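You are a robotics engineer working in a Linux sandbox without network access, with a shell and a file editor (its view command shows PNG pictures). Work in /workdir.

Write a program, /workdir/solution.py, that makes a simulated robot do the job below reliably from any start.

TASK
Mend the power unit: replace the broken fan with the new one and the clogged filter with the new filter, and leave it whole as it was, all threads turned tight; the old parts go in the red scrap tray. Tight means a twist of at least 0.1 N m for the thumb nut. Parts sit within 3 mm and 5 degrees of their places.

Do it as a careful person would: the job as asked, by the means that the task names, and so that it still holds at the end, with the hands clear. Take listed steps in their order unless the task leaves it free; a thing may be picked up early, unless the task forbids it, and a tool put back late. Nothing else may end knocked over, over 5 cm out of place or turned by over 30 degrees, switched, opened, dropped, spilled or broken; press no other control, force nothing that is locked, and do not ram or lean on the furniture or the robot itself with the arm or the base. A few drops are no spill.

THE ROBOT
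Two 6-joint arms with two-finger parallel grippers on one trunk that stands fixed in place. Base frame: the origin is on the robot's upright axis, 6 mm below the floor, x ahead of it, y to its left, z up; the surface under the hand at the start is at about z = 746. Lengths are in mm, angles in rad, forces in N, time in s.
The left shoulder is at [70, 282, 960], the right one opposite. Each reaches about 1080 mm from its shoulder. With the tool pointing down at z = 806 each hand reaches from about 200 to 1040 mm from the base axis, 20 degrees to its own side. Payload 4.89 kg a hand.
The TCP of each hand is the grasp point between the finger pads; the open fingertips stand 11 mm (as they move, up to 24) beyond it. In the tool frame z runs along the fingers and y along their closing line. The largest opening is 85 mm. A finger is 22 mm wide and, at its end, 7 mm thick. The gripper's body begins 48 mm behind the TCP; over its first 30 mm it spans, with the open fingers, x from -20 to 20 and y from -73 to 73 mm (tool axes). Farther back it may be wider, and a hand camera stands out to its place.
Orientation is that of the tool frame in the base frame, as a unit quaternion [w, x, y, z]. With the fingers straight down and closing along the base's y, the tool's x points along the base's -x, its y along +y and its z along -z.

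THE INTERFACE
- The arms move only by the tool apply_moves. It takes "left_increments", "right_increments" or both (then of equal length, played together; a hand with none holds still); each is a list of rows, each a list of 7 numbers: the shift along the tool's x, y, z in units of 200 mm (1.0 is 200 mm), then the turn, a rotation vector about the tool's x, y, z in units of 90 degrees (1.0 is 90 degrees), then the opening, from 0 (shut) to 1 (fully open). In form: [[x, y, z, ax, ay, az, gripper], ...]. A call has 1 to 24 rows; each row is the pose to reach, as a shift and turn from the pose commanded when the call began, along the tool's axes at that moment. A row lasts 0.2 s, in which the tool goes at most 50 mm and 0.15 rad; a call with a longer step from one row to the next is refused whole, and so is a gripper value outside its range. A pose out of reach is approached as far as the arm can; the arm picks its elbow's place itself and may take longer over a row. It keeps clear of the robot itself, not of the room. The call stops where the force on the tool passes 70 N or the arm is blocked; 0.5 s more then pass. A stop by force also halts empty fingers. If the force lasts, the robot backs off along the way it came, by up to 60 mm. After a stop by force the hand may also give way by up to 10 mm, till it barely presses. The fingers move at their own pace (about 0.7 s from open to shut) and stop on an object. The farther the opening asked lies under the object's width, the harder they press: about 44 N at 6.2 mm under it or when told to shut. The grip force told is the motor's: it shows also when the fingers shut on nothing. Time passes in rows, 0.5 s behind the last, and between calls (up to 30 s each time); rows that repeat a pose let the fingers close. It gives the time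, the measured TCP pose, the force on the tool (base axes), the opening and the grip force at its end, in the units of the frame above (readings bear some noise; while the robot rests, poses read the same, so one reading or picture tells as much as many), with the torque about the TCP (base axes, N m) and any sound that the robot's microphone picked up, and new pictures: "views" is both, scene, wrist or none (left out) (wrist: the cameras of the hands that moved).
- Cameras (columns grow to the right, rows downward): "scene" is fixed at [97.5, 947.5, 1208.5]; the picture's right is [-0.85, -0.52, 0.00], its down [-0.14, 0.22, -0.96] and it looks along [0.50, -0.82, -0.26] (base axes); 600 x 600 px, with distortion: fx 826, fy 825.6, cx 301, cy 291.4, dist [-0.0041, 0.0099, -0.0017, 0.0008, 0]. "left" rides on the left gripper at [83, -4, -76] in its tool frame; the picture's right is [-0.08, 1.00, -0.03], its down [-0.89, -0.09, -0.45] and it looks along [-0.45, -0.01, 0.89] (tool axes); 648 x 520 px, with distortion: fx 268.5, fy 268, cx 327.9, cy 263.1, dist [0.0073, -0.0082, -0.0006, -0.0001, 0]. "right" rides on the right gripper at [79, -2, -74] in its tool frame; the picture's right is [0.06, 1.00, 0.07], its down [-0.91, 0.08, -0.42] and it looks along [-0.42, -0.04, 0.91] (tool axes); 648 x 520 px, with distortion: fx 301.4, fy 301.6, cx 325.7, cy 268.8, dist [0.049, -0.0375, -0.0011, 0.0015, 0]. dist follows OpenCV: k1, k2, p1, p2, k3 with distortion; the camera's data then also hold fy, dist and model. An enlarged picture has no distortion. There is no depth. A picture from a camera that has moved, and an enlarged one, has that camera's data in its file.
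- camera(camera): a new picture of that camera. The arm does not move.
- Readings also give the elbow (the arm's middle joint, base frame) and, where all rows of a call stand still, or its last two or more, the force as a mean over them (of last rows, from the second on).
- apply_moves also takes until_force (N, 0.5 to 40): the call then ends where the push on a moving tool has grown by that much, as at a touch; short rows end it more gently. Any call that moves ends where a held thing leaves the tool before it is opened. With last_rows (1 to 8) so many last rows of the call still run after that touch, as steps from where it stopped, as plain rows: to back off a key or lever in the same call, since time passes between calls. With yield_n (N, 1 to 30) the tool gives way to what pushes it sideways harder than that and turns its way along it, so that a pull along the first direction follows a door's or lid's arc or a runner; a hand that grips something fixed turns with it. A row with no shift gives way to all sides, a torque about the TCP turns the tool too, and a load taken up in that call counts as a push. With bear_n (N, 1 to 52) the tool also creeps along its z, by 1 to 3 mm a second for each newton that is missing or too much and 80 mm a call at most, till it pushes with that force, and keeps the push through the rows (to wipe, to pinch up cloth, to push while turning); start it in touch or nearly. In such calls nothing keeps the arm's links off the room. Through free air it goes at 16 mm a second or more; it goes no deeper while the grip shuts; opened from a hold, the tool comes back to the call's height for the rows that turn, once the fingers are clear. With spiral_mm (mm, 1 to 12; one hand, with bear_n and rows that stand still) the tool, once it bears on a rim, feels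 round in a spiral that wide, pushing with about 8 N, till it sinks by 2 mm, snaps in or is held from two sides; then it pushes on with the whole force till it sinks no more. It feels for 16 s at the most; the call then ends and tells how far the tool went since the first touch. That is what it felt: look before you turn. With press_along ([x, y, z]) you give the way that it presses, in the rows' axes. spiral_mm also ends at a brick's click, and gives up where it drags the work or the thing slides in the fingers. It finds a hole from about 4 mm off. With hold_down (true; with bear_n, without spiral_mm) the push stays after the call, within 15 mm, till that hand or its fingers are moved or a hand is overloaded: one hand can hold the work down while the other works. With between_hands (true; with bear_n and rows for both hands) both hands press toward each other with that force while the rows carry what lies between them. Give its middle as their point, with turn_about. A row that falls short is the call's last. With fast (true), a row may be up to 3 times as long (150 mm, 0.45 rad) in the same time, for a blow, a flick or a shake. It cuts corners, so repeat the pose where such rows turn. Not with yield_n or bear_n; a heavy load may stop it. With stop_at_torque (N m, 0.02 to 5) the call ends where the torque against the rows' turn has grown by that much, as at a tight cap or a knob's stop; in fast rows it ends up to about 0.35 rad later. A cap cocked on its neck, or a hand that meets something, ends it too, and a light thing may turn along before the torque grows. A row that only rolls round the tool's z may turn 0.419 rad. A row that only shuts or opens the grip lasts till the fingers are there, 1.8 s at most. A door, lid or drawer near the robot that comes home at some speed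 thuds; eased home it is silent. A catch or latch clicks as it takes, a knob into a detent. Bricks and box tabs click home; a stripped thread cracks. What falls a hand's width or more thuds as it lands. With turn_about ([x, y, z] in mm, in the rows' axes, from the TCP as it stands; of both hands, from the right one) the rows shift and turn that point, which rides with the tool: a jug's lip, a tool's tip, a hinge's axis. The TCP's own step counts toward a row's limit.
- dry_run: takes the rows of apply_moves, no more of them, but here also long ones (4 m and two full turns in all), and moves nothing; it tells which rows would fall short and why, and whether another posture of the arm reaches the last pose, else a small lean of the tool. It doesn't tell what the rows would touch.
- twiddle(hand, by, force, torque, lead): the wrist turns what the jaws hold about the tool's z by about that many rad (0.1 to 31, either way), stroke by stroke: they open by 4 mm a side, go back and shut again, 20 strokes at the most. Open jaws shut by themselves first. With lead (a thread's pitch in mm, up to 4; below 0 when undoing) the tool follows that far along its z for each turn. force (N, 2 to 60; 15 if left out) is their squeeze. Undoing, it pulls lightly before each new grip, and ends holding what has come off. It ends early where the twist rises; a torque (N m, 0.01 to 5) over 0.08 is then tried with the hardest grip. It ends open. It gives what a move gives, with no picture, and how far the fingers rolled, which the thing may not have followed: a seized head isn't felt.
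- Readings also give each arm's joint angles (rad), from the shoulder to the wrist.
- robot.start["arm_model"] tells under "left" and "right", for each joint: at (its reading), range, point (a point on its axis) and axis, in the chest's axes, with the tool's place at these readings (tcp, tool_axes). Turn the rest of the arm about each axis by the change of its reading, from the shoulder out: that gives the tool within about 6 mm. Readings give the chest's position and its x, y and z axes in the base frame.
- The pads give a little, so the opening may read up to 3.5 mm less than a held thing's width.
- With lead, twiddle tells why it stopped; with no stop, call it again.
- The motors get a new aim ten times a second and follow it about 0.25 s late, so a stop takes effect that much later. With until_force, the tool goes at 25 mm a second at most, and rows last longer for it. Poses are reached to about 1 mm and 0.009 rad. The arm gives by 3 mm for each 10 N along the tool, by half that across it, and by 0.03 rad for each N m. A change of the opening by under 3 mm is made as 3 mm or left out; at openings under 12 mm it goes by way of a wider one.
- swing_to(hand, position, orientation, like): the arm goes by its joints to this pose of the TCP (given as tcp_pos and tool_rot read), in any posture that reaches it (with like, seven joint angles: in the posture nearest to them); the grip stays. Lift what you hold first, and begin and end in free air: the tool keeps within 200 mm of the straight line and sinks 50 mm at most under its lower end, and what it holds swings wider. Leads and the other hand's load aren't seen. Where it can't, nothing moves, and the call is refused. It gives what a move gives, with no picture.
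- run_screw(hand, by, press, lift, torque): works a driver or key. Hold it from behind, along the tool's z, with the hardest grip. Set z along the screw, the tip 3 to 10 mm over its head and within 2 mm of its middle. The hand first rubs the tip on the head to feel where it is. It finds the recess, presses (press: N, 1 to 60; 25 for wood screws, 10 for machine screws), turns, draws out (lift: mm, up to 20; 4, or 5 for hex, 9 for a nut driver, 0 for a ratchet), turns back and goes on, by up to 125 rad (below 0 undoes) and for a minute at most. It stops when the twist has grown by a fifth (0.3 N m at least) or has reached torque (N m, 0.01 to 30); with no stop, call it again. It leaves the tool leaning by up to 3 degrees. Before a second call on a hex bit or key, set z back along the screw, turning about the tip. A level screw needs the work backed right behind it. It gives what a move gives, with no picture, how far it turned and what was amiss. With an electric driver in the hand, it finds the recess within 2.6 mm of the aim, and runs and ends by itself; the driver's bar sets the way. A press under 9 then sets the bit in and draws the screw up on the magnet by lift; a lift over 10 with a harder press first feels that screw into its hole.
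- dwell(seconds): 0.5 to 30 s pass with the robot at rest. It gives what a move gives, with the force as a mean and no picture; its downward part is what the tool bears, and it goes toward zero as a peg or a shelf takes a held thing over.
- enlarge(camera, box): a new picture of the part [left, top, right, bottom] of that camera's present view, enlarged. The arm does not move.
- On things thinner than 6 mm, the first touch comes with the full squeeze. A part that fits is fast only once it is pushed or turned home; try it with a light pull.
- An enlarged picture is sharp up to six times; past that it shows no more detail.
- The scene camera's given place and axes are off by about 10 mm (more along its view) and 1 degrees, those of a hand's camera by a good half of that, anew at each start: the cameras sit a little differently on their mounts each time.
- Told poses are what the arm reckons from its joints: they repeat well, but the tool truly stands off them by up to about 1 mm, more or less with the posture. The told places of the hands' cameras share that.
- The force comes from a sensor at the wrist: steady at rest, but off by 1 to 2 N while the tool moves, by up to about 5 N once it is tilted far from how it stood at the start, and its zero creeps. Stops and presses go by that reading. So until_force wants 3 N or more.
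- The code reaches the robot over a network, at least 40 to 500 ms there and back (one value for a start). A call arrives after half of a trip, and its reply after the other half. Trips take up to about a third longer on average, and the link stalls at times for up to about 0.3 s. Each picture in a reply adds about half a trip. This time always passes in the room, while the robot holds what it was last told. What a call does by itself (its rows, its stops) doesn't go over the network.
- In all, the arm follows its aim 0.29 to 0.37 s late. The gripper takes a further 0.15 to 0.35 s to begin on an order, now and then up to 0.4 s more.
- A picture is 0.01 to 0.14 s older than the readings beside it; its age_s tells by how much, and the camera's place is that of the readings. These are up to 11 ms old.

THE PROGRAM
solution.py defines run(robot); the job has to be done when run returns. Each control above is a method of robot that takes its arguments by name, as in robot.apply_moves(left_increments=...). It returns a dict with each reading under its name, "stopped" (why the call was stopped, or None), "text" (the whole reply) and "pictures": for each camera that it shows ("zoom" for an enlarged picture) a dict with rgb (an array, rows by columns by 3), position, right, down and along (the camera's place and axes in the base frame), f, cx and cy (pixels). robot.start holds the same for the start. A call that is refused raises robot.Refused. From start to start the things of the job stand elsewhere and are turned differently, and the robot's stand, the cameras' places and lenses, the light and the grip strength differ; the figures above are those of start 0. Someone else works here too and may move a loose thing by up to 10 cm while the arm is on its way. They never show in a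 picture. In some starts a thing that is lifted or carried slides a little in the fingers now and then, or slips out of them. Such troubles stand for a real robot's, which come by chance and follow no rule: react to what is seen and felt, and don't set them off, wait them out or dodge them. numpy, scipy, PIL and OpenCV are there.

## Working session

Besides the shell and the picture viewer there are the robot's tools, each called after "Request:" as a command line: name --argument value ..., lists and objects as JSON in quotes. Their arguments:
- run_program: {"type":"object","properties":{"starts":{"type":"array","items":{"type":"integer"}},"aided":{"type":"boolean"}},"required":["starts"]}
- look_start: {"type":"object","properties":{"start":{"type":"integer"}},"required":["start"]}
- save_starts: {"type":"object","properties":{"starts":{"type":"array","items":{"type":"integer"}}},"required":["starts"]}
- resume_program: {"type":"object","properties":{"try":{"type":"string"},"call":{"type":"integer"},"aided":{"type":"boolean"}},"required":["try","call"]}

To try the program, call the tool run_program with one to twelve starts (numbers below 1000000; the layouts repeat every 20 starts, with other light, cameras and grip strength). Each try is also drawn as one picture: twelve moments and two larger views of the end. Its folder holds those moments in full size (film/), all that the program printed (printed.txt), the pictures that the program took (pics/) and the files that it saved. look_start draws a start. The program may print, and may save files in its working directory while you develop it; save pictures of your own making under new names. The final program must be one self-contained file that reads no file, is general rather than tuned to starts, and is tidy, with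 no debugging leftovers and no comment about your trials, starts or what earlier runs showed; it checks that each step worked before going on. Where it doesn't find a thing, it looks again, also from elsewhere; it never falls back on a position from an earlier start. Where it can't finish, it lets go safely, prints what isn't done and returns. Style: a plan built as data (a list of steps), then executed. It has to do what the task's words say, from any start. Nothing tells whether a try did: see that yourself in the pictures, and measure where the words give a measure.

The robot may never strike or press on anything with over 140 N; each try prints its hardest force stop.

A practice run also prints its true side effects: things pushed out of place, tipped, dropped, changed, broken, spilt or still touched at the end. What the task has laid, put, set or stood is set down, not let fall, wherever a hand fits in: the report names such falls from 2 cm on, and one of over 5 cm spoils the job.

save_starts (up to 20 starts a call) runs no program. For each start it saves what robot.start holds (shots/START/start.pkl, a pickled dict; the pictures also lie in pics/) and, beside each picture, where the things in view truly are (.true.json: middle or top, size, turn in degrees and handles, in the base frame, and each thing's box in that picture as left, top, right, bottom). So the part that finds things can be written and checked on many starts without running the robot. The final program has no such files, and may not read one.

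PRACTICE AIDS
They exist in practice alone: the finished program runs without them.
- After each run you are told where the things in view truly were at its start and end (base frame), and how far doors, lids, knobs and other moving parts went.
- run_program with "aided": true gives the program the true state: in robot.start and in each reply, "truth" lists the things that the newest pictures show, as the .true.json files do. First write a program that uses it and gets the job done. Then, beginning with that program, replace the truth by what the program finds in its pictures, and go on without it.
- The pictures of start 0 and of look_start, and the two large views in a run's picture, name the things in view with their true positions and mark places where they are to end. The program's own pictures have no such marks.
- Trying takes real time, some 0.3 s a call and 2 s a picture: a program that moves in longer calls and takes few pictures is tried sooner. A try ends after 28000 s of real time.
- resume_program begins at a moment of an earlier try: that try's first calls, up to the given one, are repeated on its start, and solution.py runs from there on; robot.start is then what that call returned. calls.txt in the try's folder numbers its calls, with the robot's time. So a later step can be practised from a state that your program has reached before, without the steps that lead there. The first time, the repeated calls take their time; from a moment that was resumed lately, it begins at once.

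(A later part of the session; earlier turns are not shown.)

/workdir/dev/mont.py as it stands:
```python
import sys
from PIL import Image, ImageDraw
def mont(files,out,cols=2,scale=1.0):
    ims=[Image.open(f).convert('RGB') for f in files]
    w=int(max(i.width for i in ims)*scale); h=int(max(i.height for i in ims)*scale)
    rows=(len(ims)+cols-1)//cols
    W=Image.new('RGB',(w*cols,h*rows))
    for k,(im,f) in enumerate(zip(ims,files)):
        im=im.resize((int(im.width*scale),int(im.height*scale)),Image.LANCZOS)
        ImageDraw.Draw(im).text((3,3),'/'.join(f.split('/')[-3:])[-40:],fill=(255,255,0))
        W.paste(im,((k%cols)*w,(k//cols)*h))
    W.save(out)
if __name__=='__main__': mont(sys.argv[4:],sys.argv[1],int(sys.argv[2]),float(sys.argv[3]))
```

```bash
cd /workdir; cat dev/p6_bench.py
```

```text
# ---------------------------------------------------------------- what is on the bench

ROUGH_TABLE = 742.0
GOOD_FIT = 0.72
TRAY_FLOOR, TRAY_RIM, TRAY_WALL = 4.0, 27.0, 7.0
QUARTERS = np.arange(4) * np.pi / 2
FLAT = (5, 5, 0.05, 0.001, 0.001, 0.1)
FREE = (8, 8, 8, 0.2, 0.2, 0.2)


def best_fit(view, guesses, radius, step, slack):
    """The pose near one of the guesses that fits best, its share of edges, and its likeness."""
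    fits = [(*refine(view, shape, pose, slack), merit)
            for merit, shape, pose in search(view, guesses, radius, step)[:8]]
    return max(fits, key=lambda fit: fit[1] + fit[2])


def calibrate(sightings, shape, unit, scale, table):
    """Finds how the camera sits on its mount, and the unit's pose and scale, from the edges
    matched in several views of the unit that stands on a table of known height."""
    def unknowns(x):
        return shift(*x[:3]) @ turn(*x[3:6]), level([*x[6:8], table], x[8]), x[9]

    def errors(x):
        correction, pose, size = unknowns(x)
        parts = [x[:3] / 100, x[3:6] / 0.2]
        for view, match in sightings:
            good = match.found & (abs(match.offsets) < 0.4)
            points = moved(inverse(view.told @ correction) @ pose,
                           shape.edges[match.index[good], :3] * size)
            parts.append((points * (match.planes[good] @ view.pose[:3, :3])).sum(1))
        return np.concatenate(parts)

    fit = least_squares(errors, [0] * 6 + [*unit[:2, 3], yaw_of(unit), scale], x_scale="jac")
    return (*unknowns(fit.x), np.sqrt(np.mean(fit.fun ** 2)))


class Thing:
    """A loose part. `margin` is how far the fingertips keep above its underside."""

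    def __init__(self, name, shape, width, height, margin, scale):
        self.name, self.shape, self.margin = name, shape.changed(scale), margin
        self.width, self.height = width * scale, height * scale
        self.is_nut = width == NUT_WIDTH
        self.pose, self.lost, self.surroundings = None, True, None

    @property
    def middle(self):
        return moved(self.pose, [0, 0, self.height / 2])

    @property
    def grain(self):
        """The size of the cells in which it is searched for."""
        return 0.5 if self.is_nut else 1.0

    def box(self):
        half = self.width / 2
        return self.pose, np.array([-half, -half, 0]), np.array([half, half, self.height])

    def lowest(self, pose):
        slope = pose[2, :2] * self.width / 2
        dip = norm(slope) if self.is_nut else abs(slope).sum()
        return pose[2, 3] - dip + min(0, pose[2, 2] * self.height)

    def turns(self):
        """The turns about its axis that leave it as it is."""
        return [turn(z=a) for a in (np.arange(12) * np.pi / 6 if self.is_nut else QUARTERS)]

    def resting(self, place, tilts):
        """Guesses (shape, pose) of how it may rest at a place, with each of these tilts."""
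        yaws = [0] if self.is_nut else np.radians(np.arange(0, 90, 6))
        leans = [tilt * way for tilt in tilts for way in ring(1, 0, int(1 + 30 * np.sin(tilt)))]
        poses = [shift(*place) @ turn(*lean) @ turn(z=yaw) @ shift(z=-self.height / 2)
                 for lean in leans for yaw in yaws]
        return [(self.shape, shift(z=place[2] - self.lowest(T)) @ T) for T in poses]


class Bench:
    """Knows where things are, and finds them with the hands' cameras."""

    def __init__(self, robot):
        self.hands = [Hand(robot, "left", 1), Hand(robot, "right", -1)]
        self.hand = None
        self.scale = USUAL_SCALE
        self.unit = None
        self.tray, self.tray_size = None, None
        self.things = {}
        self.room = np.zeros((0, 3))

    # ------------------------------------------------ places

    @property
    def table(self):
        return self.hand.table or ROUGH_TABLE

    @property
    def travel_height(self):
        """The TCP's height at which fingers and load pass over the whole unit."""
        return self.table + (STACK_TOP + NUT_HEIGHT) * self.scale + 45

    def on_unit(self, x=0.0, y=0.0, z=0.0):
        return at_height(self.unit, self.table) @ shift(*(np.array([x, y, z]) * self.scale))

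    def unit_middle(self):
        return self.on_unit((CASE[0] + CASE[1]) / 2, 0, CASE_HEIGHT)[:3, 3]

    def placed(self, but=None):
        return [thing for thing in self.things.values()
                if not thing.lost and thing not in (but, self.hand.load)]

    def is_on_studs(self, thing, places=None):
        local = inverse(self.on_unit()) @ thing.pose
        x, y, z = local[:3, 3] / self.scale
        places = places or (STUDS if thing.is_nut else [(0, 0)])
        square = thing.is_nut or abs(wrapped(yaw_of(local), np.pi / 2)) < 0.08
        return (norm(np.subtract(places, (x, y))).min() < 2.2 and square and tilt_of(local) < 0.2
                and CASE_HEIGHT - 2 < z < STUD_TOP - 1)

    def stack_top(self, but=None):
        plates = [t for t in self.placed(but) if not t.is_nut and self.is_on_studs(t)]
        return CASE_HEIGHT + sum(plate.height for plate in plates) / self.scale

    def is_over_tray(self, point, margin=0.0):
        return self.tray is not None and bool(
            (abs(moved(inverse(self.tray), point)[:2]) < self.tray_size / 2 - margin).all())

    def support(self, thing, point):
        """The height of the surface under a point."""
        x, y, _ = moved(inverse(self.unit), point) / self.scale
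        if max(abs(x), abs(y)) < PLATE_WIDTH / 2:
            return self.table + self.stack_top(thing) * self.scale
        if CASE[0] < x < CASE[1] and CASE[2] < y < CASE[3]:
            return self.table + CASE_HEIGHT * self.scale
        return self.table + TRAY_FLOOR * self.is_over_tray(point)

    def obstacles(self, but):
        x0, x1, y0, y1 = CASE
        parts = [([x0, y0 - 2, 0], [x1, y1, CASE_HEIGHT])]
        parts += [([x - 2, y - 2, 0], [x + 2, y + 2, STUD_TOP]) for x, y in STUDS]
        boxes = [(self.on_unit(), *(np.array(part) * self.scale)) for part in parts]
        boxes += [thing.box() for thing in self.placed(but)]
        boxes.append((shift(z=self.table), np.full(3, -5000.0), np.array([5000.0, 5000.0, 0.0])))
        if self.tray is not None:
            for angle, (a, b) in zip(QUARTERS, 2 * [self.tray_size / 2, self.tray_size[::-1] / 2]):
                boxes.append((self.tray @ turn(z=angle), np.array([a - TRAY_WALL, -b, 0]),
                              np.array([a, b, TRAY_RIM])))
        return boxes

    def free_place(self, but=None):
        """A bare place on the table before the unit, with room for the hand."""
        places, room = self.room[:, :2], self.room[:, 2]
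        middle = self.unit_middle()[:2]
        for thing in self.placed(but):
            room = np.minimum(room, norm(places - thing.middle[:2]) - 0.7 * thing.width)
        room = np.minimum(room, norm(places - middle) - 70)
        if not (room > 40).any():
            raise Trouble("no free place is seen on the table")
        merit = np.minimum(room, 65) - 0.15 * norm(places - (middle - [130, 0]))
        return np.array([*places[np.where(room > 40, merit, -np.inf).argmax()], self.table])

    # ------------------------------------------------ getting about

    def rise(self, height):
        hand = self.hand
        if hand.position[2] < height - 2:
            hand.move(hand.within_reach(at_height(hand.pose, height)), pace=25)

    def travel(self, tool):
        """Takes the hand over everything to a pose, or to above it where it lies lower."""
        height = max(self.travel_height, tool[2, 3])
        self.rise(self.travel_height)
        self.hand.move(self.hand.within_reach(at_height(tool, height)))

    def rest(self, hand):
        self.hand = hand
        resting = shift(480, 480 * hand.side, ROUGH_TABLE + 310) @ DOWN
        if norm(hand.position - resting[:3, 3]) > 20:
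            self.travel(resting)

    def use(self, hand):
        """Goes on with this hand, the other one out of its way."""
        if hand is not self.hand:
            self.rest(self.hands[hand is self.hands[0]])
            self.hand = hand

    def use_nearest(self, point):
        reach = [hand.spare_reach(shift(*point[:2], ROUGH_TABLE + 150) @ DOWN)
                 + 40 * (hand is self.hand) for hand in self.hands]
        self.use(self.hands[int(np.argmax(reach))])

    def look_down(self, point, height=300.0):
        """A wide view from above a point."""
        self.hand.opening = FULL_OPENING
        self.travel(shift(point[0], point[1], self.table + height) @ DOWN)
        return self.hand.look()

    # ------------------------------------------------ the unit, the table and the tray

    def unit_looks(self):
        """The unit's shape with what is on it now."""
        if not self.things:
            return whole_unit_shape().changed(self.scale)
        shape = unit_shape(self.stack_top()).changed(self.scale)
        for nut in self.placed():
            if nut.is_nut and self.is_on_studs(nut):
                place = moved(inverse(self.on_unit()), nut.pose[:3, 3])
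                shape.boxes.append(tuple(place + corner for corner in nut.box()[1:]))
        return shape

    def unit_is_at(self, pose):
        riders = [thing for thing in self.placed() if self.is_on_studs(thing)]
        for thing in riders:
            thing.pose = pose @ inverse(self.unit) @ thing.pose
        self.unit = pose

    def find_unit(self):
        """Looks for the unit's yellow label from one place after another."""
        places = [(640, 90), (800, 30), (480, 120), (640, 280), (700, -130), (820, 200)]
        if self.unit is not None:
            places.insert(0, self.unit_middle()[:2] - [40, 0])
        for place in places:
            self.use_nearest(place)
            shape, label = self.unit_looks(), np.array([48, -22.4, CASE_HEIGHT]) * self.scale
            rises = [0] if self.hand.table else [0, -24, -12, 12, 24]
            view = self.look_down(place)
            for spot in view.patches("yellow", self.table + label[2], 350, 2000)[:4]:
                middle = np.array([*spot.mean(0), self.table + label[2]])
                close = self.hand.zoom(middle, 125)
                ray = (middle - close.eye) / (middle - close.eye)[2]
                guesses = [(shape, level(middle + rise * ray, yaw) @ shift(*-label))
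                           for rise in rises for yaw in np.radians(np.arange(0, 360, 3))]
                pose, share, _ = best_fit(close, guesses, 12, 1.2, (20, 20, 20, 0.02, 0.02, 0.1))
                if share > GOOD_FIT:
                    self.unit_is_at(level([*pose[:2, 3], self.table], yaw_of(pose)))
                    return
        raise Trouble("the power unit isn't seen")

    def track_unit(self):
        """Measures the unit's pose from where the hand is."""
        view, shape = self.hand.zoom(self.unit_middle(), 80), self.unit_looks()
        guesses = [(shape, self.on_unit() @ turn(z=a)) for a in np.radians(np.arange(-12, 13, 1.5))]
        pose, share, _ = best_fit(view, guesses, 20, 0.8, FLAT)
        if share < GOOD_FIT:
            raise Trouble("the power unit isn't where it was")
        self.unit_is_at(level([*pose[:2, 3], self.table], yaw_of(pose)))

    def front_view(self):
        """The tool over the unit, with the camera on the side of the yellow label."""
        yaw = np.clip(wrapped(yaw_of(self.unit) + np.pi / 2), -1.6, 1.6)
        return level([*self.on_unit(10)[:2, 3], self.travel_height], yaw) @ DOWN

    def visit_unit(self):
        self.hand.opening = FULL_OPENING
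        self.travel(self.front_view())
        self.track_unit()

    def map_room(self):
        """Notes the bare places of the table before the unit, and how much room each has."""
        middle = np.array([*(self.unit_middle()[:2] - [110, 0]), self.table])
        view = self.look_down(middle)
        places, image = view.from_above(middle, 300, 2.0)
        image = cv2.GaussianBlur(image, (0, 0), 1.0)
        slope = np.hypot(*(norm(g) for g in np.gradient(image, axis=(0, 1)))) / (image.mean(2) + 30)
        tints = view.tints(image)
        bare = view.sees(places) & (slope < 0.05) & (tints["red"] + tints["black"] < 0.5)
        room = 2.0 * cv2.distanceTransform(bare.astype(np.uint8), cv2.DIST_L2, 5)
        offset = places - self.unit_middle()
        near = (norm(offset[..., :2]) < 220) & (offset[..., 0] < -30) & (room > 30)
        self.room = np.column_stack([places[near][:, :2], room[near]])

    def feel_table(self):
        hand, place = self.hand, self.free_place()
        hand.opening = 15.0
        above = shift(*place) @ DOWN @ shift(z=-tip_depth(hand.opening))
        self.travel(above)
        hand.move(shift(z=40) @ above)
        if not hand.move(shift(z=-35) @ above, pace=3.2, touch=4):
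            raise Trouble("the table isn't felt")
        hand.move(shift(z=4) @ hand.pose)
        if not hand.move(shift(z=-9) @ hand.pose, pace=1, touch=4):
            raise Trouble("the table isn't felt")
        return hand.position[2] - tip_depth(hand.opening)

    def calibrate_camera(self):
        """Feels the table and views the whole unit from several sides, to learn how the camera
        sits. Gives the unit's scale."""
        hand, table, shape, sightings = self.hand, self.feel_table(), self.unit_looks(), []
        hand.opening = FULL_OPENING
        for dx, dy, height, yaw in ((-70, 0, 165, 0), (0, 0, 165, -1.3), (30, -50, 165, 0),
                                    (-20, 0, 280, 0), (30, 50, 165, 0), (0, 0, 165, 1.3)):
            x, y, _ = self.unit_middle()
            self.travel(level([x + dx, y + dy, table + height], yaw) @ DOWN)
            view = hand.zoom(self.unit_middle() + 15 * UP, 90)
            guesses = [(shape, at_height(self.unit, table + rise) @ turn(z=angle))
                       for rise in range(-32, 33, 4) for angle in (-0.03, 0, 0.03)]
            pose, share, _ = best_fit(view, guesses, 35, 0.8, (20, 20, 20, 0.05, 0.05, 0.1))
            if share > GOOD_FIT:
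                sightings.append((view, match_edges(view, shape, pose, 0.4)))
        if len(sightings) < 5:
            raise Trouble("the power unit isn't seen from all sides")
        correction, unit, scale, error = calibrate(sightings, whole_unit_shape(), self.unit,
                                                   self.scale, table)
        if error > 0.5:
            raise Trouble("the views of the power unit don't agree")
        hand.correction, hand.table, self.unit = correction, table, unit
        return scale

    def find_tray(self):
        """Looks for the large red rectangle, at last from right above it."""
        middle = self.unit_middle()[:2]
        places = [middle + way for way in ((-20, 200), (-120, 260), (0, 350), (-20, -200), (-200, 0))]
        if self.tray is not None:
            places.insert(0, self.tray[:2, 3])
        for place in places:
            for _ in range(3):
                self.use_nearest(place)
                view = self.look_down(place + [40, 0], 260)
                spots = view.patches("red", self.table + TRAY_RIM - 3, 9000, 36000)
                if not spots:
                    break
                place, size, angle = cv2.minAreaRect(spots[0].astype(np.float32))
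                place, yaw = np.array(place), np.radians(angle) + np.pi / 2 * (size[1] > size[0])
                if norm(place - view.eye[:2]) < 75 and 95 < min(size) and max(size) < 200:
                    self.tray_is_at(level([*place, self.table], yaw), np.sort(size)[::-1])
                    return
        raise Trouble("the scrap tray isn't seen")

    def tray_is_at(self, pose, size):
        if self.tray is not None and norm(pose[:3, 3] - self.tray[:3, 3]) > 8:
            for thing in self.placed():
                thing.lost = self.is_over_tray(thing.middle)
        self.tray, self.tray_size = pose, size

    def check_tray(self):
        """Makes sure, from where the hand is, that the tray still stands where it was seen."""
        view = self.hand.look()
        inside = grid(*(np.linspace(10 - half, half - 10, 12) for half in self.tray_size / 2), [15])
        places = moved(self.tray, inside).reshape(12, 12, 3)
        seen = view.sees(places, [thing.box() for thing in self.placed()]
                         + self.unit_looks().solids(self.on_unit()))
        if (view.tints(view.colours(places))["red"][seen] < 0.1).sum() > 0.15 * seen.sum():
            raise Trouble("the scrap tray isn't where it was")

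    # ------------------------------------------------ loose parts

    def grounded(self, thing, view, pose):
        """Puts a measured pose exactly on the surface that it all but rests on."""
        middle = moved(pose, [0, 0, thing.height / 2])
        flat = tilt_of(pose) < (0.15 if thing.is_nut else 0.05)
        if flat:
            pose = level(middle, yaw_of(pose)) @ shift(z=-thing.height / 2)
        ray = (middle - view.eye) / (middle - view.eye)[2]
        gap = self.support(thing, middle) - thing.lowest(pose)
        if abs(gap) > norm(middle - view.eye) * (0.04 if thing.is_nut else 0.015):
            return pose
        pose = shift(*(gap * ray)) @ pose
        return refine(view, thing.shape, pose, FLAT, (0.8, 0.5, 0.4))[0] if flat else pose

    def recognise(self, thing, view, guesses, radius):
        pose, share, likeness = best_fit(view, guesses, radius, thing.grain, FREE)
        if share < GOOD_FIT or likeness < 0.15:
            return False
        pose = self.grounded(thing, view, pose)
        if any(other.is_nut == thing.is_nut and norm(other.pose[:3, 3] - pose[:3, 3]) < 6
               for other in self.placed(thing)):
            return False
        thing.pose, thing.lost = pose, False
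        return True

    def measure(self, thing):
        """Measures a part's pose from where the hand is."""
        view = self.hand.zoom(thing.middle, thing.width * 0.7 + 12)
        yaws = [0] if thing.is_nut else np.radians(np.arange(-12, 13, 4))
        if not self.recognise(thing, view, [(thing.shape, thing.pose @ turn(z=a)) for a in yaws], 12):
            thing.lost = True
            raise Trouble(f"the {thing.name} isn't where it was")

    def find(self, thing):
        """Looks for a part, first about where it was last, then all round the unit."""
        middle = self.unit_middle()[:2]
        places = [middle + way for way in ((-50, -170), (40, -60), (30, -280), (-170, -80),
                                           (30, 110), (-150, 130), (-170, -300), (-40, 300))]
        if thing.pose is not None:
            places.insert(0, thing.middle[:2])
        for place in places:
            self.use_nearest(place)
            view = self.look_down(place, 190 if thing.is_nut else 260)
            areas = [([*(view.eye[:2] + [60, 0]), self.table], 170 if thing.is_nut else 280),
                     (self.unit_middle(), 70), (self.on_unit(z=self.stack_top(thing))[:3, 3], 30)]
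            hints = [hint for spot, radius in areas for hint in
                     search(view, thing.resting(spot, [0]), radius, 1.5 * thing.grain)]
            tried = []
            for merit, _, pose in sorted(hints, key=lambda hint: -hint[0]):
                spot = pose[:3, 3]
                if merit < 0.08 or len(tried) == 3:
                    break
                if spot[0] > middle[0] + 220 or any(norm(spot - old) < 20 for old in tried):
                    continue
                tried.append(spot)
                close = self.hand.zoom(spot + thing.height * UP / 2, thing.width * 0.7 + 22)
                if any(self.recognise(thing, close, thing.resting(spot, tilts), 20)
                       for tilts in ([[0], [np.pi / 2]] if thing.is_nut else [[0, 0.22, 0.42]])):
                    thing.surroundings = close
                    return
        raise Trouble(f"the {thing.name} isn't seen")

    def measure_load(self):
        """Measures how the held part sits in the fingers."""
        hand, thing = self.hand, self.hand.load
        view = hand.zoom(thing.middle, thing.width * 0.7 + 6, thing)
        pose, share = refine(view, thing.shape, thing.pose, (2, 2, 0.3, 0.01, 0.01, 0.05))
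        if share < 0.85:
            pinch = hand.pose @ shift(z=tip_depth(hand.width) - 3)
            guesses = [(thing.shape, pinch @ shift(z=sag) @ turn(y=swing) @ inverse(pinch) @ thing.pose)
                       for sag in (0, -3, 3, 6, 9) for swing in np.arange(-6, 7) * 0.08]
            pose, share = max((pose, share), best_fit(view, guesses, 12, thing.grain, FREE)[:2],
                              key=lambda fit: fit[1])
        if share < 0.65:
            raise Trouble(f"the {thing.name} isn't seen in the fingers")
        thing.pose = pose
        hand.take(thing)
```

```bash
cd /workdir; cat dev/p7_job.py dev/x_log.py
```

```text
# ---------------------------------------------------------------- the work

THREAD_PITCH, NUT_SQUEEZE, NUT_TORQUE = 0.7, 20.0, 0.18


class Repair(Bench):
    """The steps of the repair. Each one starts from what it finds, so it can be run again."""

    def __init__(self, robot):
        super().__init__(robot)
        self.home = None

    # ------------------------------------------------ choosing grips

    def awkwardness(self, hand, tool, opening, obstacles):
        """How ill a pose suits a hand; infinite where it is out of reach or hits something."""
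        spare = min(hand.spare_reach(tool), hand.spare_reach(shift(z=45) @ tool))
        if spare < 4 or abs(heading(tool)) > 2.1 or tilt_of(tool @ DOWN) > 0.95:
            return np.inf
        gap = clearance(moved(tool, hand.outline(opening)), obstacles)
        if gap.min() < 0.2:
            return np.inf
        crowding = ramp(gap[:8].min(), 25, 0)
        return (heading(tool) ** 2 / 2 + 2 * ramp(spare, 60, 0) + 6 * crowding
                + 0.3 * (hand is not self.hand) + ramp(hand.side * tool[1, 3], -50, -300))

    def best_goal(self, hand, thing, in_tool, goals):
        """Of the poses at which a part would be at one of its goals: the handiest, and its cost."""
        obstacles = self.obstacles(thing)
        poses = [goal @ spin for goal in goals for spin in thing.turns()]
        costs = [self.awkwardness(hand, pose @ inverse(in_tool), thing.width + 10, obstacles)
                 for pose in poses]
        return min(costs), poses[int(np.argmin(costs))]

    def clutter(self, view, tool, opening):
        """How much that isn't bare table shows where the fingertips would go."""
        ys = opening / 2 + np.arange(-1, 10, 2)
        tips = moved(tool, grid(np.arange(-12, 13, 3), [*-ys, *ys], [tip_depth(opening)]))
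        return view.tints(view.colours(tips.reshape(9, -1, 3)))["black"].mean()

    def choose_grip(self, thing, goals, view=None):
        """The hand, and its pose in the part's frame, that suit both where the part is and goes."""
        obstacles, options = self.obstacles(thing), []
        for pitch in (0, -0.15, 0.15, -0.3, 0.3):
            for hand, spin in product(self.hands, thing.turns()):
                grip = (spin @ shift(z=thing.margin + 11 * abs(np.sin(pitch))) @ turn(y=pitch)
                        @ DOWN @ shift(z=-tip_depth(thing.width)))
                tool = shift(z=self.table - hand.table) @ thing.pose @ grip
                cost = self.awkwardness(hand, thing.pose @ grip, thing.width + 12, obstacles)
                if cost < np.inf:
                    cost += self.best_goal(hand, thing, inverse(grip), goals)[0] + 25 * abs(pitch)
                    if view:
                        cost += 10 * self.clutter(view, tool, thing.width + 12)
                    options.append((cost, hand, grip))
            if options and min(option[0] for option in options) < 3.5:
                break
        cost, hand, grip = min(options, key=lambda option: option[0], default=(np.inf, None, None))
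        if cost == np.inf:
            raise Trouble(f"no hand can get at the {thing.name}")
        return hand, grip

    # ------------------------------------------------ picking up and setting down

    def reach_for(self, thing, goals):
        """Brings the open fingers round a part."""
        if thing.lost:
            self.find(thing)
        hand, grip = self.choose_grip(thing, goals, thing.surroundings)
        self.use(hand)
        mounted = self.is_on_studs(thing)
        if mounted:
            self.visit_unit()
        hand.opening = min(thing.width + 24, FULL_OPENING)
        planned = thing.pose
        self.travel(planned @ grip @ shift(z=-45))
        hand.move(hand.within_reach(planned @ grip @ shift(z=-45)), pace=25)
        self.measure(thing)
        if thing.is_nut:
            thing.pose = thing.pose @ turn(z=yaw_of(inverse(thing.pose) @ planned))
        tool = thing.pose @ grip
        hand.opening = thing.width + 12
        if hand.move(tool @ shift(z=-thing.height - 4), pace=5, touch=6):
            raise Trouble(f"something is in the way to the {thing.name}")
        hand.settle(tool @ shift(z=-thing.height - 4))
        if hand.move(tool, pace=3, touch=5) and norm(hand.position - tool[:3, 3]) > 1.5:
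            raise Trouble(f"something is in the way of the fingers at the {thing.name}")
        hand.settle(tool)
        return mounted

    def fetch(self, thing, goals):
        """Takes a part from wherever it is, off its stud or thread too, and lifts it clear."""
        mounted, hand = self.reach_for(thing, goals), self.hand
        if mounted and thing.is_nut:
            self.unscrew(thing)
        elif hand.close_on(thing.width):
            hand.take(thing)
        else:
            thing.lost = True
            raise Trouble(f"the fingers missed the {thing.name}")
        thing.surroundings = None
        clear = self.on_unit(z=STUD_TOP)[2, 3] + 5 - thing.pose[2, 3] if mounted else 12
        if hand.move(shift(z=max(clear, 3)) @ hand.pose, pace=4, touch=8):
            raise Trouble(f"the {thing.name} is caught on something")

    def unscrew(self, nut):
        hand = self.hand
        in_tool = inverse(hand.pose) @ nut.pose
        for turn_number in range(8):
            squeeze = NUT_SQUEEZE * (1 if turn_number < 4 else 2)
            hand.twiddle(by=-31, lead=-THREAD_PITCH, force=squeeze)
            if hand.squeeze > 5 and abs(hand.width - nut.width) < 3.6:
                nut.pose = hand.pose @ in_tool
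                hand.take(nut)
                return
        nut.lost = True
        raise Trouble(f"the {nut.name} doesn't come off")

    def aim(self, goals):
        """The handiest of the held part's goals."""
        cost, goal = self.best_goal(self.hand, self.hand.load, self.hand.load_in_tool, goals)
        if cost == np.inf:
            raise Trouble(f"the {self.hand.load.name} can't be put down as it is held")
        return goal

    def tool_for(self, goal, above=0.0):
        return shift(z=above) @ goal @ inverse(self.hand.load_in_tool)

    def back_off(self):
        hand = self.hand
        hand.let_go()
        hand.move(hand.within_reach(hand.pose @ shift(z=-45)), pace=12)

    def set_down(self, goal):
        """Lowers the held part till it touches, lets go, and measures where it lies."""
        hand, thing = self.hand, self.hand.load
        hand.move(self.tool_for(goal, 42), pace=20)
        touched = (hand.move(self.tool_for(goal, 5), pace=5, touch=4)
                   or hand.move(self.tool_for(goal, -6), pace=1.2, touch=3.5))
        if not touched or thing.pose[2, 3] > goal[2, 3] + 9:
            raise Trouble(f"the {thing.name} doesn't come to rest at its place")
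        thing.pose = goal
        self.back_off()
        self.measure(thing)

    def table_goals(self, thing):
        return [level(self.free_place(thing), yaw) for yaw in (0, 0.5, 1.0)]

    def tray_goals(self, thing):
        goals = [at_height(self.tray, self.table + TRAY_FLOOR) @ shift(x=side * self.tray_size[0] * 0.215)
                 for side in (-1, 1)]
        others = [other.middle for other in self.placed(thing)]
        room = [norm((others - goal[:3, 3])[:, :2]).min() for goal in goals]
        return [goal for goal, gap in zip(goals, room) if gap >= min(max(room), 1.45 * thing.width)]

    def put_on_studs(self, seat, depth):
        """Lowers the held part over the studs at `seat` (x, y, z on the unit), by `depth` mm."""
        hand, thing = self.hand, self.hand.load
        for dx, dy in ((0, 0), (0, 0), (0.7, 0), (-0.7, 0), (0, 0.7), (0, -0.7)):
            goal = self.aim([self.on_unit(*seat[:2], STUD_TOP)])
            if norm(hand.position[:2] - goal[:2, 3]) > 25:
                self.travel(self.tool_for(goal))
            hand.move(self.tool_for(goal, 14), pace=12)
            self.track_unit()
            self.measure_load()
            goal = shift(dx, dy, (STUD_TOP - seat[2]) * self.scale) @ self.aim([self.on_unit(*seat)])
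            hand.move(self.tool_for(goal, 3), pace=4, touch=4)
            hand.settle(self.tool_for(goal, 2))
            hand.move(self.tool_for(goal, -depth), pace=0.8, touch=3.5)
            if thing.pose[2, 3] < goal[2, 3] - 2.2:
                return
            hand.move(shift(z=6) @ hand.pose, pace=4)
        raise Trouble(f"the {thing.name} doesn't go over the studs")

    def slide_unit(self, goal):
        """Slides the whole unit along the table, held by its fan."""
        options = []
        for hand, angle, pitch in product(self.hands, QUARTERS, (0, -0.2, 0.2, -0.35, 0.35)):
            grip = (level([0, 0, CASE_HEIGHT * self.scale + 7], angle) @ turn(y=pitch) @ DOWN
                    @ shift(z=-tip_depth(PLATE_WIDTH * self.scale)))
            cost = sum(self.awkwardness(hand, pose @ grip, 75, self.obstacles(None)[:1])
                       for pose in (self.unit, goal))
            options.append((cost + 3 * abs(pitch), hand, grip))
        cost, hand, grip = min(options, key=lambda option: option[0])
        if cost == np.inf:
            raise Trouble("no hand reaches the power unit")
        raise NotImplementedError

    # ------------------------------------------------ the steps

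    def survey(self):
        """Finds the unit, calibrates both cameras on it, and finds the tray and the new parts."""
        if not self.things:
            self.find_unit()
            self.map_room()
            scales = []
            for hand in sorted(self.hands, key=lambda hand: hand is not self.hand):
                self.use(hand)
                scales.append(self.calibrate_camera())
            self.scale = float(np.mean(scales))
            for name, (shape, width, height, margin, seat) in PARTS.items():
                thing = self.things[name] = Thing(name, shape, width, height, margin, self.scale)
                if not name.startswith("new"):
                    thing.pose, thing.lost = self.on_unit(*seat), False
        self.find_tray()
        for thing in self.things.values():
            if thing.lost:
                self.find(thing)

    def lay_aside(self, name):
        thing = self.things[name]
        self.fetch(thing, self.table_goals(thing))
        self.measure_load()
        goal = self.aim(self.table_goals(thing))
        self.travel(self.tool_for(goal))
        self.set_down(goal)

    def scrap(self, name):
        thing = self.things[name]
        self.fetch(thing, self.tray_goals(thing))
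        self.measure_load()
        goal = self.aim(self.tray_goals(thing))
        self.travel(self.tool_for(goal))
        self.check_tray()
        self.set_down(goal)

    def mount(self, name):
        thing, seat = self.things[name], PARTS[name].seat
        self.fetch(thing, [self.on_unit(*seat)])
        self.put_on_studs(seat, 5)
        hand, height = self.hand, self.on_unit(*seat)[2, 3]
        for push in (5, 10, 15):
            hand.move(shift(z=height - thing.pose[2, 3] - 4) @ hand.pose, pace=2, touch=push)
            if thing.pose[2, 3] < height + 1.2:
                break
        else:
            raise Trouble(f"the {name} jams on the studs")
        self.back_off()
        self.measure(thing)
        self.track_unit()
        if not self.is_on_studs(thing) or abs(thing.pose[2, 3] - height) > 1.5:
            raise Trouble(f"the {name} isn't in its seat")

    def screw_on(self, name):
        nut, seat = self.things[name], PARTS[name].seat
        self.fetch(nut, [self.on_unit(*seat)])
        self.put_on_studs(seat, 8)
        hand = self.hand
        for _ in range(7):
            stopped = hand.twiddle(by=31, lead=THREAD_PITCH, force=NUT_SQUEEZE, torque=NUT_TORQUE)
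            if stopped:
                break
        nut.pose = self.on_unit(*seat)
        self.back_off()
        self.visit_unit()
        self.measure(nut)
        if "torque" not in stopped:
            raise Trouble(f"the {name} doesn't get tight")

    def withdraw(self):
        for hand in sorted(self.hands, key=lambda hand: hand is not self.hand):
            self.rest(hand)

    def recover(self):
        """Frees the hand after a trouble, and looks anew where the unit and the tray are."""
        hand = self.hand
        if hand.load:
            self.rise(self.travel_height)
            goal = self.aim(self.table_goals(hand.load))
            self.travel(self.tool_for(goal))
            self.set_down(goal)
        elif hand.position[2] < self.travel_height - 5:
            self.back_off()
        if self.things:
            self.find_unit()
            self.visit_unit()
            self.map_room()
            self.find_tray()


Part = namedtuple("Part", "shape width height margin seat")
FAN_SEAT, FILTER_SEAT = (0, 0, CASE_HEIGHT), (0, 0, CASE_HEIGHT + FAN_HEIGHT)
PARTS = {
    "broken fan": Part(fan_shape("brown", "black", "brown"), PLATE_WIDTH, FAN_HEIGHT, 4.0, FAN_SEAT),
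    "clogged filter": Part(filter_shape("brown"), PLATE_WIDTH, PLATE_HEIGHT, 1.4, FILTER_SEAT),
    "fan guard": Part(guard_shape(), PLATE_WIDTH, PLATE_HEIGHT, 1.4, (0, 0, STACK_TOP - PLATE_HEIGHT)),
    "near thumb nut": Part(nut_shape(), NUT_WIDTH, NUT_HEIGHT, 2.5, (*STUDS[0], STACK_TOP)),
    "far thumb nut": Part(nut_shape(), NUT_WIDTH, NUT_HEIGHT, 2.5, (*STUDS[1], STACK_TOP)),
    "new fan": Part(fan_shape("black", "blue", "white"), PLATE_WIDTH, FAN_HEIGHT, 4.0, FAN_SEAT),
    "new filter": Part(filter_shape("white"), PLATE_WIDTH, PLATE_HEIGHT, 1.4, FILTER_SEAT),
}

PLAN = [
    ("look over the bench", Repair.survey),
    ("take off the near thumb nut", Repair.lay_aside, "near thumb nut"),
    ("take off the far thumb nut", Repair.lay_aside, "far thumb nut"),
    ("take off the fan guard", Repair.lay_aside, "fan guard"),
    ("put the clogged filter in the scrap tray", Repair.scrap, "clogged filter"),
    ("put the broken fan in the scrap tray", Repair.scrap, "broken fan"),
    ("fit the new fan", Repair.mount, "new fan"),
    ("fit the new filter", Repair.mount, "new filter"),
    ("fit the fan guard", Repair.mount, "fan guard"),
    ("screw on the far thumb nut", Repair.screw_on, "far thumb nut"),
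    ("screw on the near thumb nut", Repair.screw_on, "near thumb nut"),
    ("take the hands clear", Repair.withdraw),
]
TRIES = 4


def run(robot):
    job = Repair(robot)
    for number, (title, action, *arguments) in enumerate(PLAN):
        for attempt in range(TRIES):
            try:
                if attempt:
                    job.recover()
                action(job, *arguments)
                break
            except (Trouble, robot.Refused) as trouble:
                print(f"{title}: {trouble}")
        else:
            print("Not done:", "; ".join(step[0] for step in PLAN[number:]))
            return
    print("The power unit is mended.")

# ======== dev logging (not in the final program)
import pickle, traceback, sys, time as _time
_log=open('log.txt','w'); _fits=[]; _S={'n':0,'clock':0,'truth':[]}
np.set_printoptions(precision=1,suppress=True,linewidth=200)
def L(*a): print(*a,file=_log,flush=True)
def _who(k=2):
    out=[];f=sys._getframe(k)
    while f:
        n=f.f_code.co_name
        if f.f_globals is globals() and n not in ('run','_run','play','<genexpr>','<listcomp>','call','w','attempt'): out.append(n)
        f=f.f_back
    return '<'.join(out[:3])
def _ps(T): return '%s y%.1f t%.1f'%(T[:3,3],np.degrees(yaw_of(T)),np.degrees(tilt_of(T)))
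class _R:
    def __init__(s,r): s._r=r; s.start=r.start; s.Refused=r.Refused
    def __getattr__(s,n):
        def call(**kw):
            d=getattr(s._r,n)(**kw); _S['n']+=1
            if d.get('truth'): _S['truth']=d['truth']
            if 'clock' in d and n not in ('camera','enlarge'):
                h=kw.get('hand') or ('left' if 'left_increments' in kw else 'right')
                w,x,y,z=d[h+'_tool_rot']; T=shift(*d[h+'_tcp_pos']); T[:3,:3]=Rotation.from_quat([x,y,z,w]).as_matrix()
                ex=' | '.join(l for l in d['text'].split('\n') if not l.startswith(('left','right','chest','clock'))).replace("the force on the tool changed by as much as was asked","TOUCH").replace("; the commanded pose now lies on the row's line, as far along as the tool got","")
                L('#%d t%.0f %s %s'%(_S['n'],d['clock'],h[0],_who()),_ps(T@DOWN),'F',np.array(d[h+'_contact_force']),'w',d[h+'_grip_width'],d[h+'_grip_force'],ex)
            return d
        return call
def _wrap(owner,name,after):
    f=getattr(owner,name) if owner else globals()[name]
    def w(*a,**k):
        r=f(*a,**k); after(r,*a,**k); return r
    if owner: setattr(owner,name,w)
    else: globals()[name]=w
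def _keep(tag,view,shape,pose,share):
    im=view.rgb.astype(np.uint8).copy(); m=match_edges(view,shape,pose,.4)
    for uv,ok,o in zip(view.project(moved(pose,shape.edges[m.index,:3])),m.found,m.offsets):
        cv2.circle(im,(int(uv[0]*4),int(uv[1]*4)),7,(0,255,0) if ok and abs(o)<max(.25,view.pixel_size(pose[:3,3])) else (255,0,255),-1,cv2.LINE_AA,2)
    cv2.putText(im,'%d %s %.2f'%(_S['n'],tag,share),(5,510),0,.7,(255,255,0),2)
    cv2.imwrite('fit_%04d.jpg'%_S['n'],im[...,::-1],[1,80])
    d=dict(view.__dict__); d['rgb']=cv2.imencode('.png',view.rgb.astype(np.uint8))[1]
    _fits.append(dict(n=_S['n'],tag=tag,view=d,shape=dict(shape.__dict__),pose=pose,share=share))
def _bf(r,view,guesses,*a,**k):
    L('   FIT #%d'%_S['n'],_who(3),_ps(r[0]),'share %.2f like %.2f'%r[1:3]); _keep(_who(3),view,guesses[0][0],r[0],r[1])
_wrap(None,'best_fit',_bf)
_wrap(None,'calibrate',lambda r,*a:L('   CAL',r[0][:3,3],np.degrees(rotvec(r[0])),_ps(r[1]),'k %.4f err %.3f'%r[2:]))
def _tr(t): return [(x['centre'],x['yaw'],x['tilt']) for x in _S['truth'] if 'tilt' in x and x['name'] in t.name]
_wrap(Hand,'zoom',lambda r,*a,**k:_S.update(view=r))
def _ml(r,s,*a,**k):
    t=s.hand.load; q=refine(_S['view'],t.shape,t.pose,[1e-4]*6,(.4,))[1]
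    L('   LOAD #%d'%_S['n'],t.name,'in tool',np.round(s.hand.load_in_tool[:3,3],2).tolist(),'axis',np.degrees(s.hand.load_in_tool[:2,2]),'share %.2f'%q,'mid',t.middle,_tr(t)); _keep('load',_S['view'],t.shape,t.pose,q)
_wrap(Bench,'measure_load',_ml)
_wrap(Bench,'recognise',lambda r,s,t,*a,**k:L('   SEEN' if r else '   NOT SEEN',t.name,*((t.middle,_ps(t.pose)) if r else ()),_tr(t)))
_wrap(Bench,'tray_is_at',lambda r,s,p,z:L('   TRAY',_ps(p),z))
_print=print
def print(*a,**k):
    _print(*a,**k)
    if 'file' not in k: L('!!!',*a)
def _step(title,f):
    def w(*a): L('=== STEP',title); return f(*a)
    return w
PLAN=[(t,_step(t,f),*a) for t,f,*a in PLAN]
_run=run
def run(robot):
    try: _run(_R(robot))
    except Exception: L(traceback.format_exc()); _print('CRASH',traceback.format_exc()[-400:])
    pickle.dump(_fits,open('fits.pkl','wb'))
```

```bash
cd /workdir; ls runs/007_start121 | head -80 | tr '\n' ' '; grep -n "STEP\|!!!" runs/007_start121/log.txt; awk '/take off the far thumb nut/{f=1} f' runs/007_start121/log.txt | cut -c1-230 | head -50
```

```text
calls.txt film film.png fit_0004.jpg fit_0014.jpg fit_0016.jpg fit_0018.jpg fit_0020.jpg fit_0022.jpg fit_0024.jpg fit_0033.jpg fit_0035.jpg fit_0037.jpg fit_0039.jpg fit_0041.jpg fit_0043.jpg fit_0050.jpg fit_0053.jpg fit_0055.jpg fit_0058.jpg fit_0074.jpg fit_0082.jpg fit_0085.jpg fit_0088.jpg fit_0103.jpg fits.pkl log.txt pics printed.txt solution.py 1:=== STEP look over the bench
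55:=== STEP take off the near thumb nut
88:=== STEP take off the far thumb nut
117:!!! take off the far thumb nut: the far thumb nut doesn't come to rest at its place
123:!!! take off the far thumb nut: the far thumb nut doesn't come to rest at its place
129:!!! take off the far thumb nut: the far thumb nut doesn't come to rest at its place
135:!!! take off the far thumb nut: the far thumb nut doesn't come to rest at its place
136:!!! Not done: take off the far thumb nut; take off the fan guard; put the clogged filter in the scrap tray; put the broken fan in the scrap tray; fit the new fan; fit the new filter; fit the fan guard; screw on the far thumb nut; screw on the near thumb nut; take the hands clear
=== STEP take off the far thumb nut
#83 t341 r move<rise<travel [470.8  -7.3 879.6] y-0.6 t7.0 F [ 0.3  0.1 -1.2] w 85.3 0.1 
#84 t343 r move<travel<visit_unit [601.6   4.7 878.9] y5.4 t0.3 F [-0.1  0.2 -0.7] w 85.3 0.1 
   FIT #85 track_unit<visit_unit<reach_for [600.6  16.3 730.9] y-84.8 t0.0 share 1.00 like 0.59
#86 t345 r move<travel<reach_for [621.   -0.4 892.4] y5.4 t0.3 F [-0.3  0.4 -1.4] w 38.9 0.1 
#87 t346 r move<reach_for<fetch [621.1  -1.5 892.1] y5.4 t0.3 F [ 0.8  0.2 -1.4] w 38.9 0.1 
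   FIT #88 recognise<measure<reach_for [621.8  -0.9 820.5] y-85.1 t1.7 share 0.94 like 0.62
   SEEN far thumb nut [621.6  -0.6 827.3] [621.6  -0.6 820.3] y-84.9 t0.0 [([462.0, -4.0, 738.0], 85.0, 0), ([621.0, 0.0, 829.0], -136.0, 0)]
#89 t348 r move<reach_for<fetch [621.3  -0.5 865.8] y4.9 t0.6 F [ 0.2  0.2 -0.2] w 26.7 0.0 
#90 t349 r move<settle<reach_for [622.1  -0.4 866. ] y4.9 t0.2 F [-0.1  0.3 -0.4] w 26.7 0.1 
#91 t350 r move<settle<reach_for [621.2  -0.8 865. ] y5.4 t0.2 F [ 0.4  0.4 -0.4] w 26.7 0.0 
#92 t352 r move<settle<reach_for [621.9  -0.4 865.8] y5.4 t0.2 F [-0.3  0.1 -0.4] w 26.7 0.0 
#93 t353 r move<settle<reach_for [621.9  -0.4 865.8] y5.4 t0.2 F [-0.6  0.  -0.4] w 26.7 0.2 
#94 t355 r move<reach_for<fetch [621.1  -1.3 847.2] y4.9 t0.6 F [ 0.3  0.3 -1.1] w 26.7 0.0 
#95 t356 r move<settle<reach_for [621.9  -1.  847.1] y4.9 t0.3 F [ 0.5 -0.1 -0.7] w 26.7 0.0 
#96 t357 r move<settle<reach_for [621.8   0.  848.5] y5.4 t0.3 F [ 0.  -0.2 -0.7] w 26.7 0.1 
#97 t358 r move<settle<reach_for [621.1  -1.1 847.4] y5.4 t0.6 F [-0.2  0.6 -0.6] w 26.7 0.0 
#98 t359 r move<settle<reach_for [621.8  -0.1 847.4] y4.9 t0.3 F [ 0.2 -0.2 -0.9] w 26.7 0.0 
#99 t426 r twiddle<unscrew<fetch [621.2  -0.9 849. ] y174.8 t0.6 F [-0.2  0.1 -0.8] w 23.5 0.1 fingers rolled: -15.533 | strokes: 6
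#100 t501 r twiddle<unscrew<fetch [621.6  -0.8 851.3] y175.1 t0.7 F [-0.2 -0.6 -0.9] w 23.2 0.1 fingers rolled: -15.708 | strokes: 6
#101 t518 r twiddle<unscrew<fetch [621.6  -1.2 856.8] y174.8 t0.7 F [-0.2 -0.6 -0.9] w 14.0 39.7 fingers rolled: -3.142 | strokes: 2 | stopped: it has come off its thread and is still held
#102 t520 r move<fetch<lay_aside [621.6  -1.2 860.6] y174.8 t0.7 F [-0.6 -0.3 -1.4] w 14.0 24.6 
   FIT #103 measure_load<lay_aside [615.3   0.3 828.2] y80.8 t6.5 share 0.82 like 0.51
   LOAD #103 far thumb nut in tool [-6.12, -1.1, 32.47] axis [5.9 1.4] share 0.82 mid [616.    0.1 835.2] [([462.0, -4.0, 738.0], 85.0, 0), ([621.0, -1.0, 841.0], 18.0, 1)]
#104 t521 r move<rise<travel [621.6  -1.2 880. ] y174.8 t0.7 F [-0.8  0.  -1.1] w 14.0 24.5 
#105 t527 r move<travel<lay_aside [478.3 -77.2 878.6] y1.3 t6.2 F [ 0.5 -1.  -1. ] w 14.0 25.0 
#106 t528 r move<set_down<lay_aside [478.1 -77.8 806.4] y1.4 t5.8 F [ 0.1 -0.3 -1. ] w 14.0 25.0 
#107 t531 r move<set_down<lay_aside [478.  -77.9 768.3] y1.4 t5.8 F [-0.3 -0.8 -1. ] w 14.0 24.9 
#108 t533 r move<set_down<lay_aside [479.  -77.6 757.9] y1.3 t6.2 F [ 0.  -0.4 -1. ] w 14.0 24.7 
!!! take off the far thumb nut: the far thumb nut doesn't come to rest at its place
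#109 t535 r move<rise<recover [478.6 -77.8 879.3] y1.3 t6.2 F [ 0.6 -0.6 -1.7] w 14.0 25.0 
#110 t536 r move<travel<recover [478.5 -76.5 879.2] y1.3 t6.2 F [ 0.3 -0.4 -1.6] w 14.0 24.3 
#111 t538 r move<set_down<recover [478.1 -77.9 806.2] y1.4 t6.0 F [-0.3 -0.3 -1.2] w 14.0 24.6 
#112 t540 r move<set_down<recover [478.1 -77.7 768. ] y1.4 t6.0 F [-0.3 -0.4 -0.8] w 14.0 24.7 
#113 t543 r move<set_down<recover [477.2 -77.  758.6] y0.9 t6.1 F [ 0.  -0.5 -0.7] w 14.0 24.6 
!!! take off the far thumb nut: the far thumb nut doesn't come to rest at its place
#114 t545 r move<rise<recover [477.7 -77.1 879.7] y0.9 t6.1 F [ 0.  -0.5 -1.7] w 14.0 24.9 
#115 t546 r move<travel<recover [478.3 -76.9 879.2] y1.4 t6.0 F [-0.7 -0.9 -1.8] w 14.0 24.9 
#116 t548 r move<set_down<recover [477.8 -77.9 805.5] y1.4 t6.0 F [-0.2 -0.6 -1.4] w 14.0 24.8 
#117 t550 r move<set_down<recover [477.9 -77.8 768.8] y1.4 t6.0 F [-0.4 -0.9 -1.2] w 14.0 25.0 
#118 t553 r move<set_down<recover [478.4 -77.6 758. ] y0.8 t6.4 F [-0.1 -0.9 -1.1] w 14.0 24.9 
!!! take off the far thumb nut: the far thumb nut doesn't come to rest at its place
#119 t555 r move<rise<recover [477.5 -77.6 879.8] y0.8 t6.4 F [ 0.  -0.7 -1.4] w 14.0 24.6 
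#120 t556 r move<travel<recover [478.7 -77.7 878.8] y1.4 t6.2 F [-0.3 -0.4 -1.4] w 14.0 25.0 
#121 t558 r move<set_down<recover [478.4 -77.5 805.8] y1.4 t5.5 F [-0.5 -0.5 -1.1] w 14.0 24.2 
#122 t560 r move<set_down<recover [476.9 -77.6 768.6] y1.4 t6.1 F [ 0.3 -0.4 -1.1] w 14.0 24.9 
#123 t563 r move<set_down<recover [478.4 -77.3 757.9] y0.9 t6.3 F [ 0.3 -0.5 -1.2] w 14.0 24.8 
!!! take off the far thumb nut: the far thumb nut doesn't come to rest at its place
!!! Not done: take off the far thumb nut; take off the fan guard; put the clogged filter in the scrap tray; put the broken fan in the scrap tray; fit the new fan; fit the new filter; fit the fan guard; screw on the far thumb nut; 
```

```bash
cd /workdir; sed -n 55,88p runs/007_start121/log.txt | cut -c1-230; python3 dev/mont.py /tmp/m.png 2 1 runs/007_start121/fit_0074.jpg runs/007_start121/fit_0103.jpg runs/007_start121/fit_0082.jpg runs/007_start121/fit_0088.jpg
```

```text
=== STEP take off the near thumb nut
#54 t96 r move<travel<visit_unit [600.7   3.9 880.1] y5.4 t0.4 F [-0.4  0.5 -0.4] w 85.3 0.1 
   FIT #55 track_unit<visit_unit<reach_for [600.9  16.1 730.9] y-84.6 t0.0 share 1.00 like 0.59
#56 t98 r move<travel<reach_for [580.8  32.5 892.5] y5.4 t0.2 F [-0.1  0.7 -0.7] w 38.9 0.1 
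#57 t99 r move<reach_for<fetch [580.7  33.6 892.5] y5.4 t0.3 F [ 0.1  0.  -0.6] w 38.9 0.2 
   FIT #58 recognise<measure<reach_for [582.4  33.1 818.8] y-86.0 t5.1 share 0.84 like 0.56
   SEEN near thumb nut [580.4  33.1 827.3] [580.4  33.1 820.3] y-85.8 t0.0 [([580.0, 33.0, 828.0], -85.0, 0), ([621.0, -1.0, 829.0], -136.0, 0)]
#59 t101 r move<reach_for<fetch [580.2  33.5 864.9] y5.4 t0.4 F [-0.2  0.2  0.2] w 26.7 0.0 
#60 t102 r move<settle<reach_for [580.3  32.5 866. ] y5.4 t0.4 F [-0.2  0.6 -0.3] w 26.7 0.0 
#61 t104 r move<settle<reach_for [580.1  33.5 866. ] y5.4 t0.4 F [-0.1  0.5  0. ] w 26.7 0.0 
#62 t105 r move<settle<reach_for [580.3  33.6 865. ] y5.4 t0.3 F [0.  0.7 0.1] w 26.7 0.0 
#63 t106 r move<settle<reach_for [580.2  32.3 866. ] y5.4 t0.3 F [-0.2  0.9  0. ] w 26.7 0.0 
#64 t108 r move<reach_for<fetch [580.7  33.5 846.8] y5.8 t0.3 F [-0.4  0.7 -0.1] w 26.7 0.1 
#65 t109 r move<settle<reach_for [580.9  33.7 848. ] y5.3 t0.4 F [-0.5  0.5 -0.4] w 26.7 0.0 
#66 t110 r move<settle<reach_for [580.5  32.7 847.1] y5.3 t0.4 F [-0.1  0.   0. ] w 26.7 0.0 
#67 t112 r move<settle<reach_for [580.2  33.6 848.1] y5.3 t0.4 F [-0.3  0.2 -0.5] w 26.7 0.0 
#68 t113 r move<settle<reach_for [580.   32.5 846.8] y5.7 t0.4 F [ 0.   0.7 -0.4] w 26.7 0.0 
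#69 t178 r twiddle<unscrew<fetch [580.2  32.8 848.7] y-174.0 t0.6 F [ 0.3  0.2 -0.5] w 22.7 0.1 fingers rolled: -15.708 | strokes: 6
#70 t253 r twiddle<unscrew<fetch [580.3  33.4 849.6] y175.3 t0.6 F [ 0.   0.4 -0.7] w 22.7 0.0 fingers rolled: -15.533 | strokes: 6
#71 t312 r twiddle<unscrew<fetch [580.6  33.3 856.5] y-175.0 t0.6 F [-0.2 -0.1 -0.8] w 14.9 39.6 fingers rolled: -12.741 | strokes: 5 | stopped: it has come off its thread and is still held
#72 t318 r move<fetch<lay_aside [580.4  33.6 858.6] y-7.0 t0.5 F [-0.1  0.3 -0.7] w 14.9 24.3 
#73 t322 r move<fetch<lay_aside [580.8  32.2 859.6] y-145.4 t0.4 F [ 0.4  0.4 -0.8] w 14.9 25.2 
   FIT #74 measure_load<lay_aside [576.5  30.  829.4] y125.1 t6.6 share 0.90 like 0.51
   LOAD #74 near thumb nut in tool [-4.8, -0.85, 30.19] axis [6.5 2. ] share 0.90 mid [577.3  30.3 836.4] [([581.0, 32.0, 840.0], -59.0, 1), ([621.0, 0.0, 829.0], -136.0, 0)]
#75 t324 r move<rise<travel [581.   32.3 879.3] y-145.4 t0.4 F [ 0.2 -0.1 -0.8] w 14.9 24.5 
#76 t328 r move<travel<lay_aside [465.3  -6.1 879.4] y-0.6 t7.1 F [ 0.5  0.8 -1.4] w 14.9 24.4 
#77 t330 r move<set_down<lay_aside [465.8  -5.8 803.1] y-0.6 t6.7 F [ 0.2  0.2 -0.7] w 14.9 24.6 
#78 t332 r move<set_down<lay_aside [465.9  -5.7 766.6] y-0.6 t6.7 F [ 0.2  0.1 -0.5] w 14.9 24.4 
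#79 t335 r move<set_down<lay_aside [465.4  -5.7 757.6] y-0.6 t7.1 F [ 0.3  0.2 -0.2] w 14.9 24.1 stopped in row 10 (right hand): TOUCH
#80 t337 r set_opening<let_go<back_off [465.4  -5.7 757.6] y-0.6 t7.1 F [ 0.2  0.6 -0.5] w 25.1 0.0 
#81 t339 r move<back_off<set_down [470.4  -7.2 802.5] y-0.6 t7.1 F [ 0.2  0.1 -1.4] w 25.1 0.0 
   FIT #82 recognise<measure<set_down [463.9  -4.8 729.3] y-91.6 t3.7 share 0.97 like 0.63
   SEEN near thumb nut [462.4  -4.6 738. ] [462.4  -4.6 730.9] y-91.9 t0.0 [([462.0, -4.0, 738.0], 85.0, 0), ([621.0, 0.0, 829.0], -136.0, 0)]
=== STEP take off the far thumb nut
```

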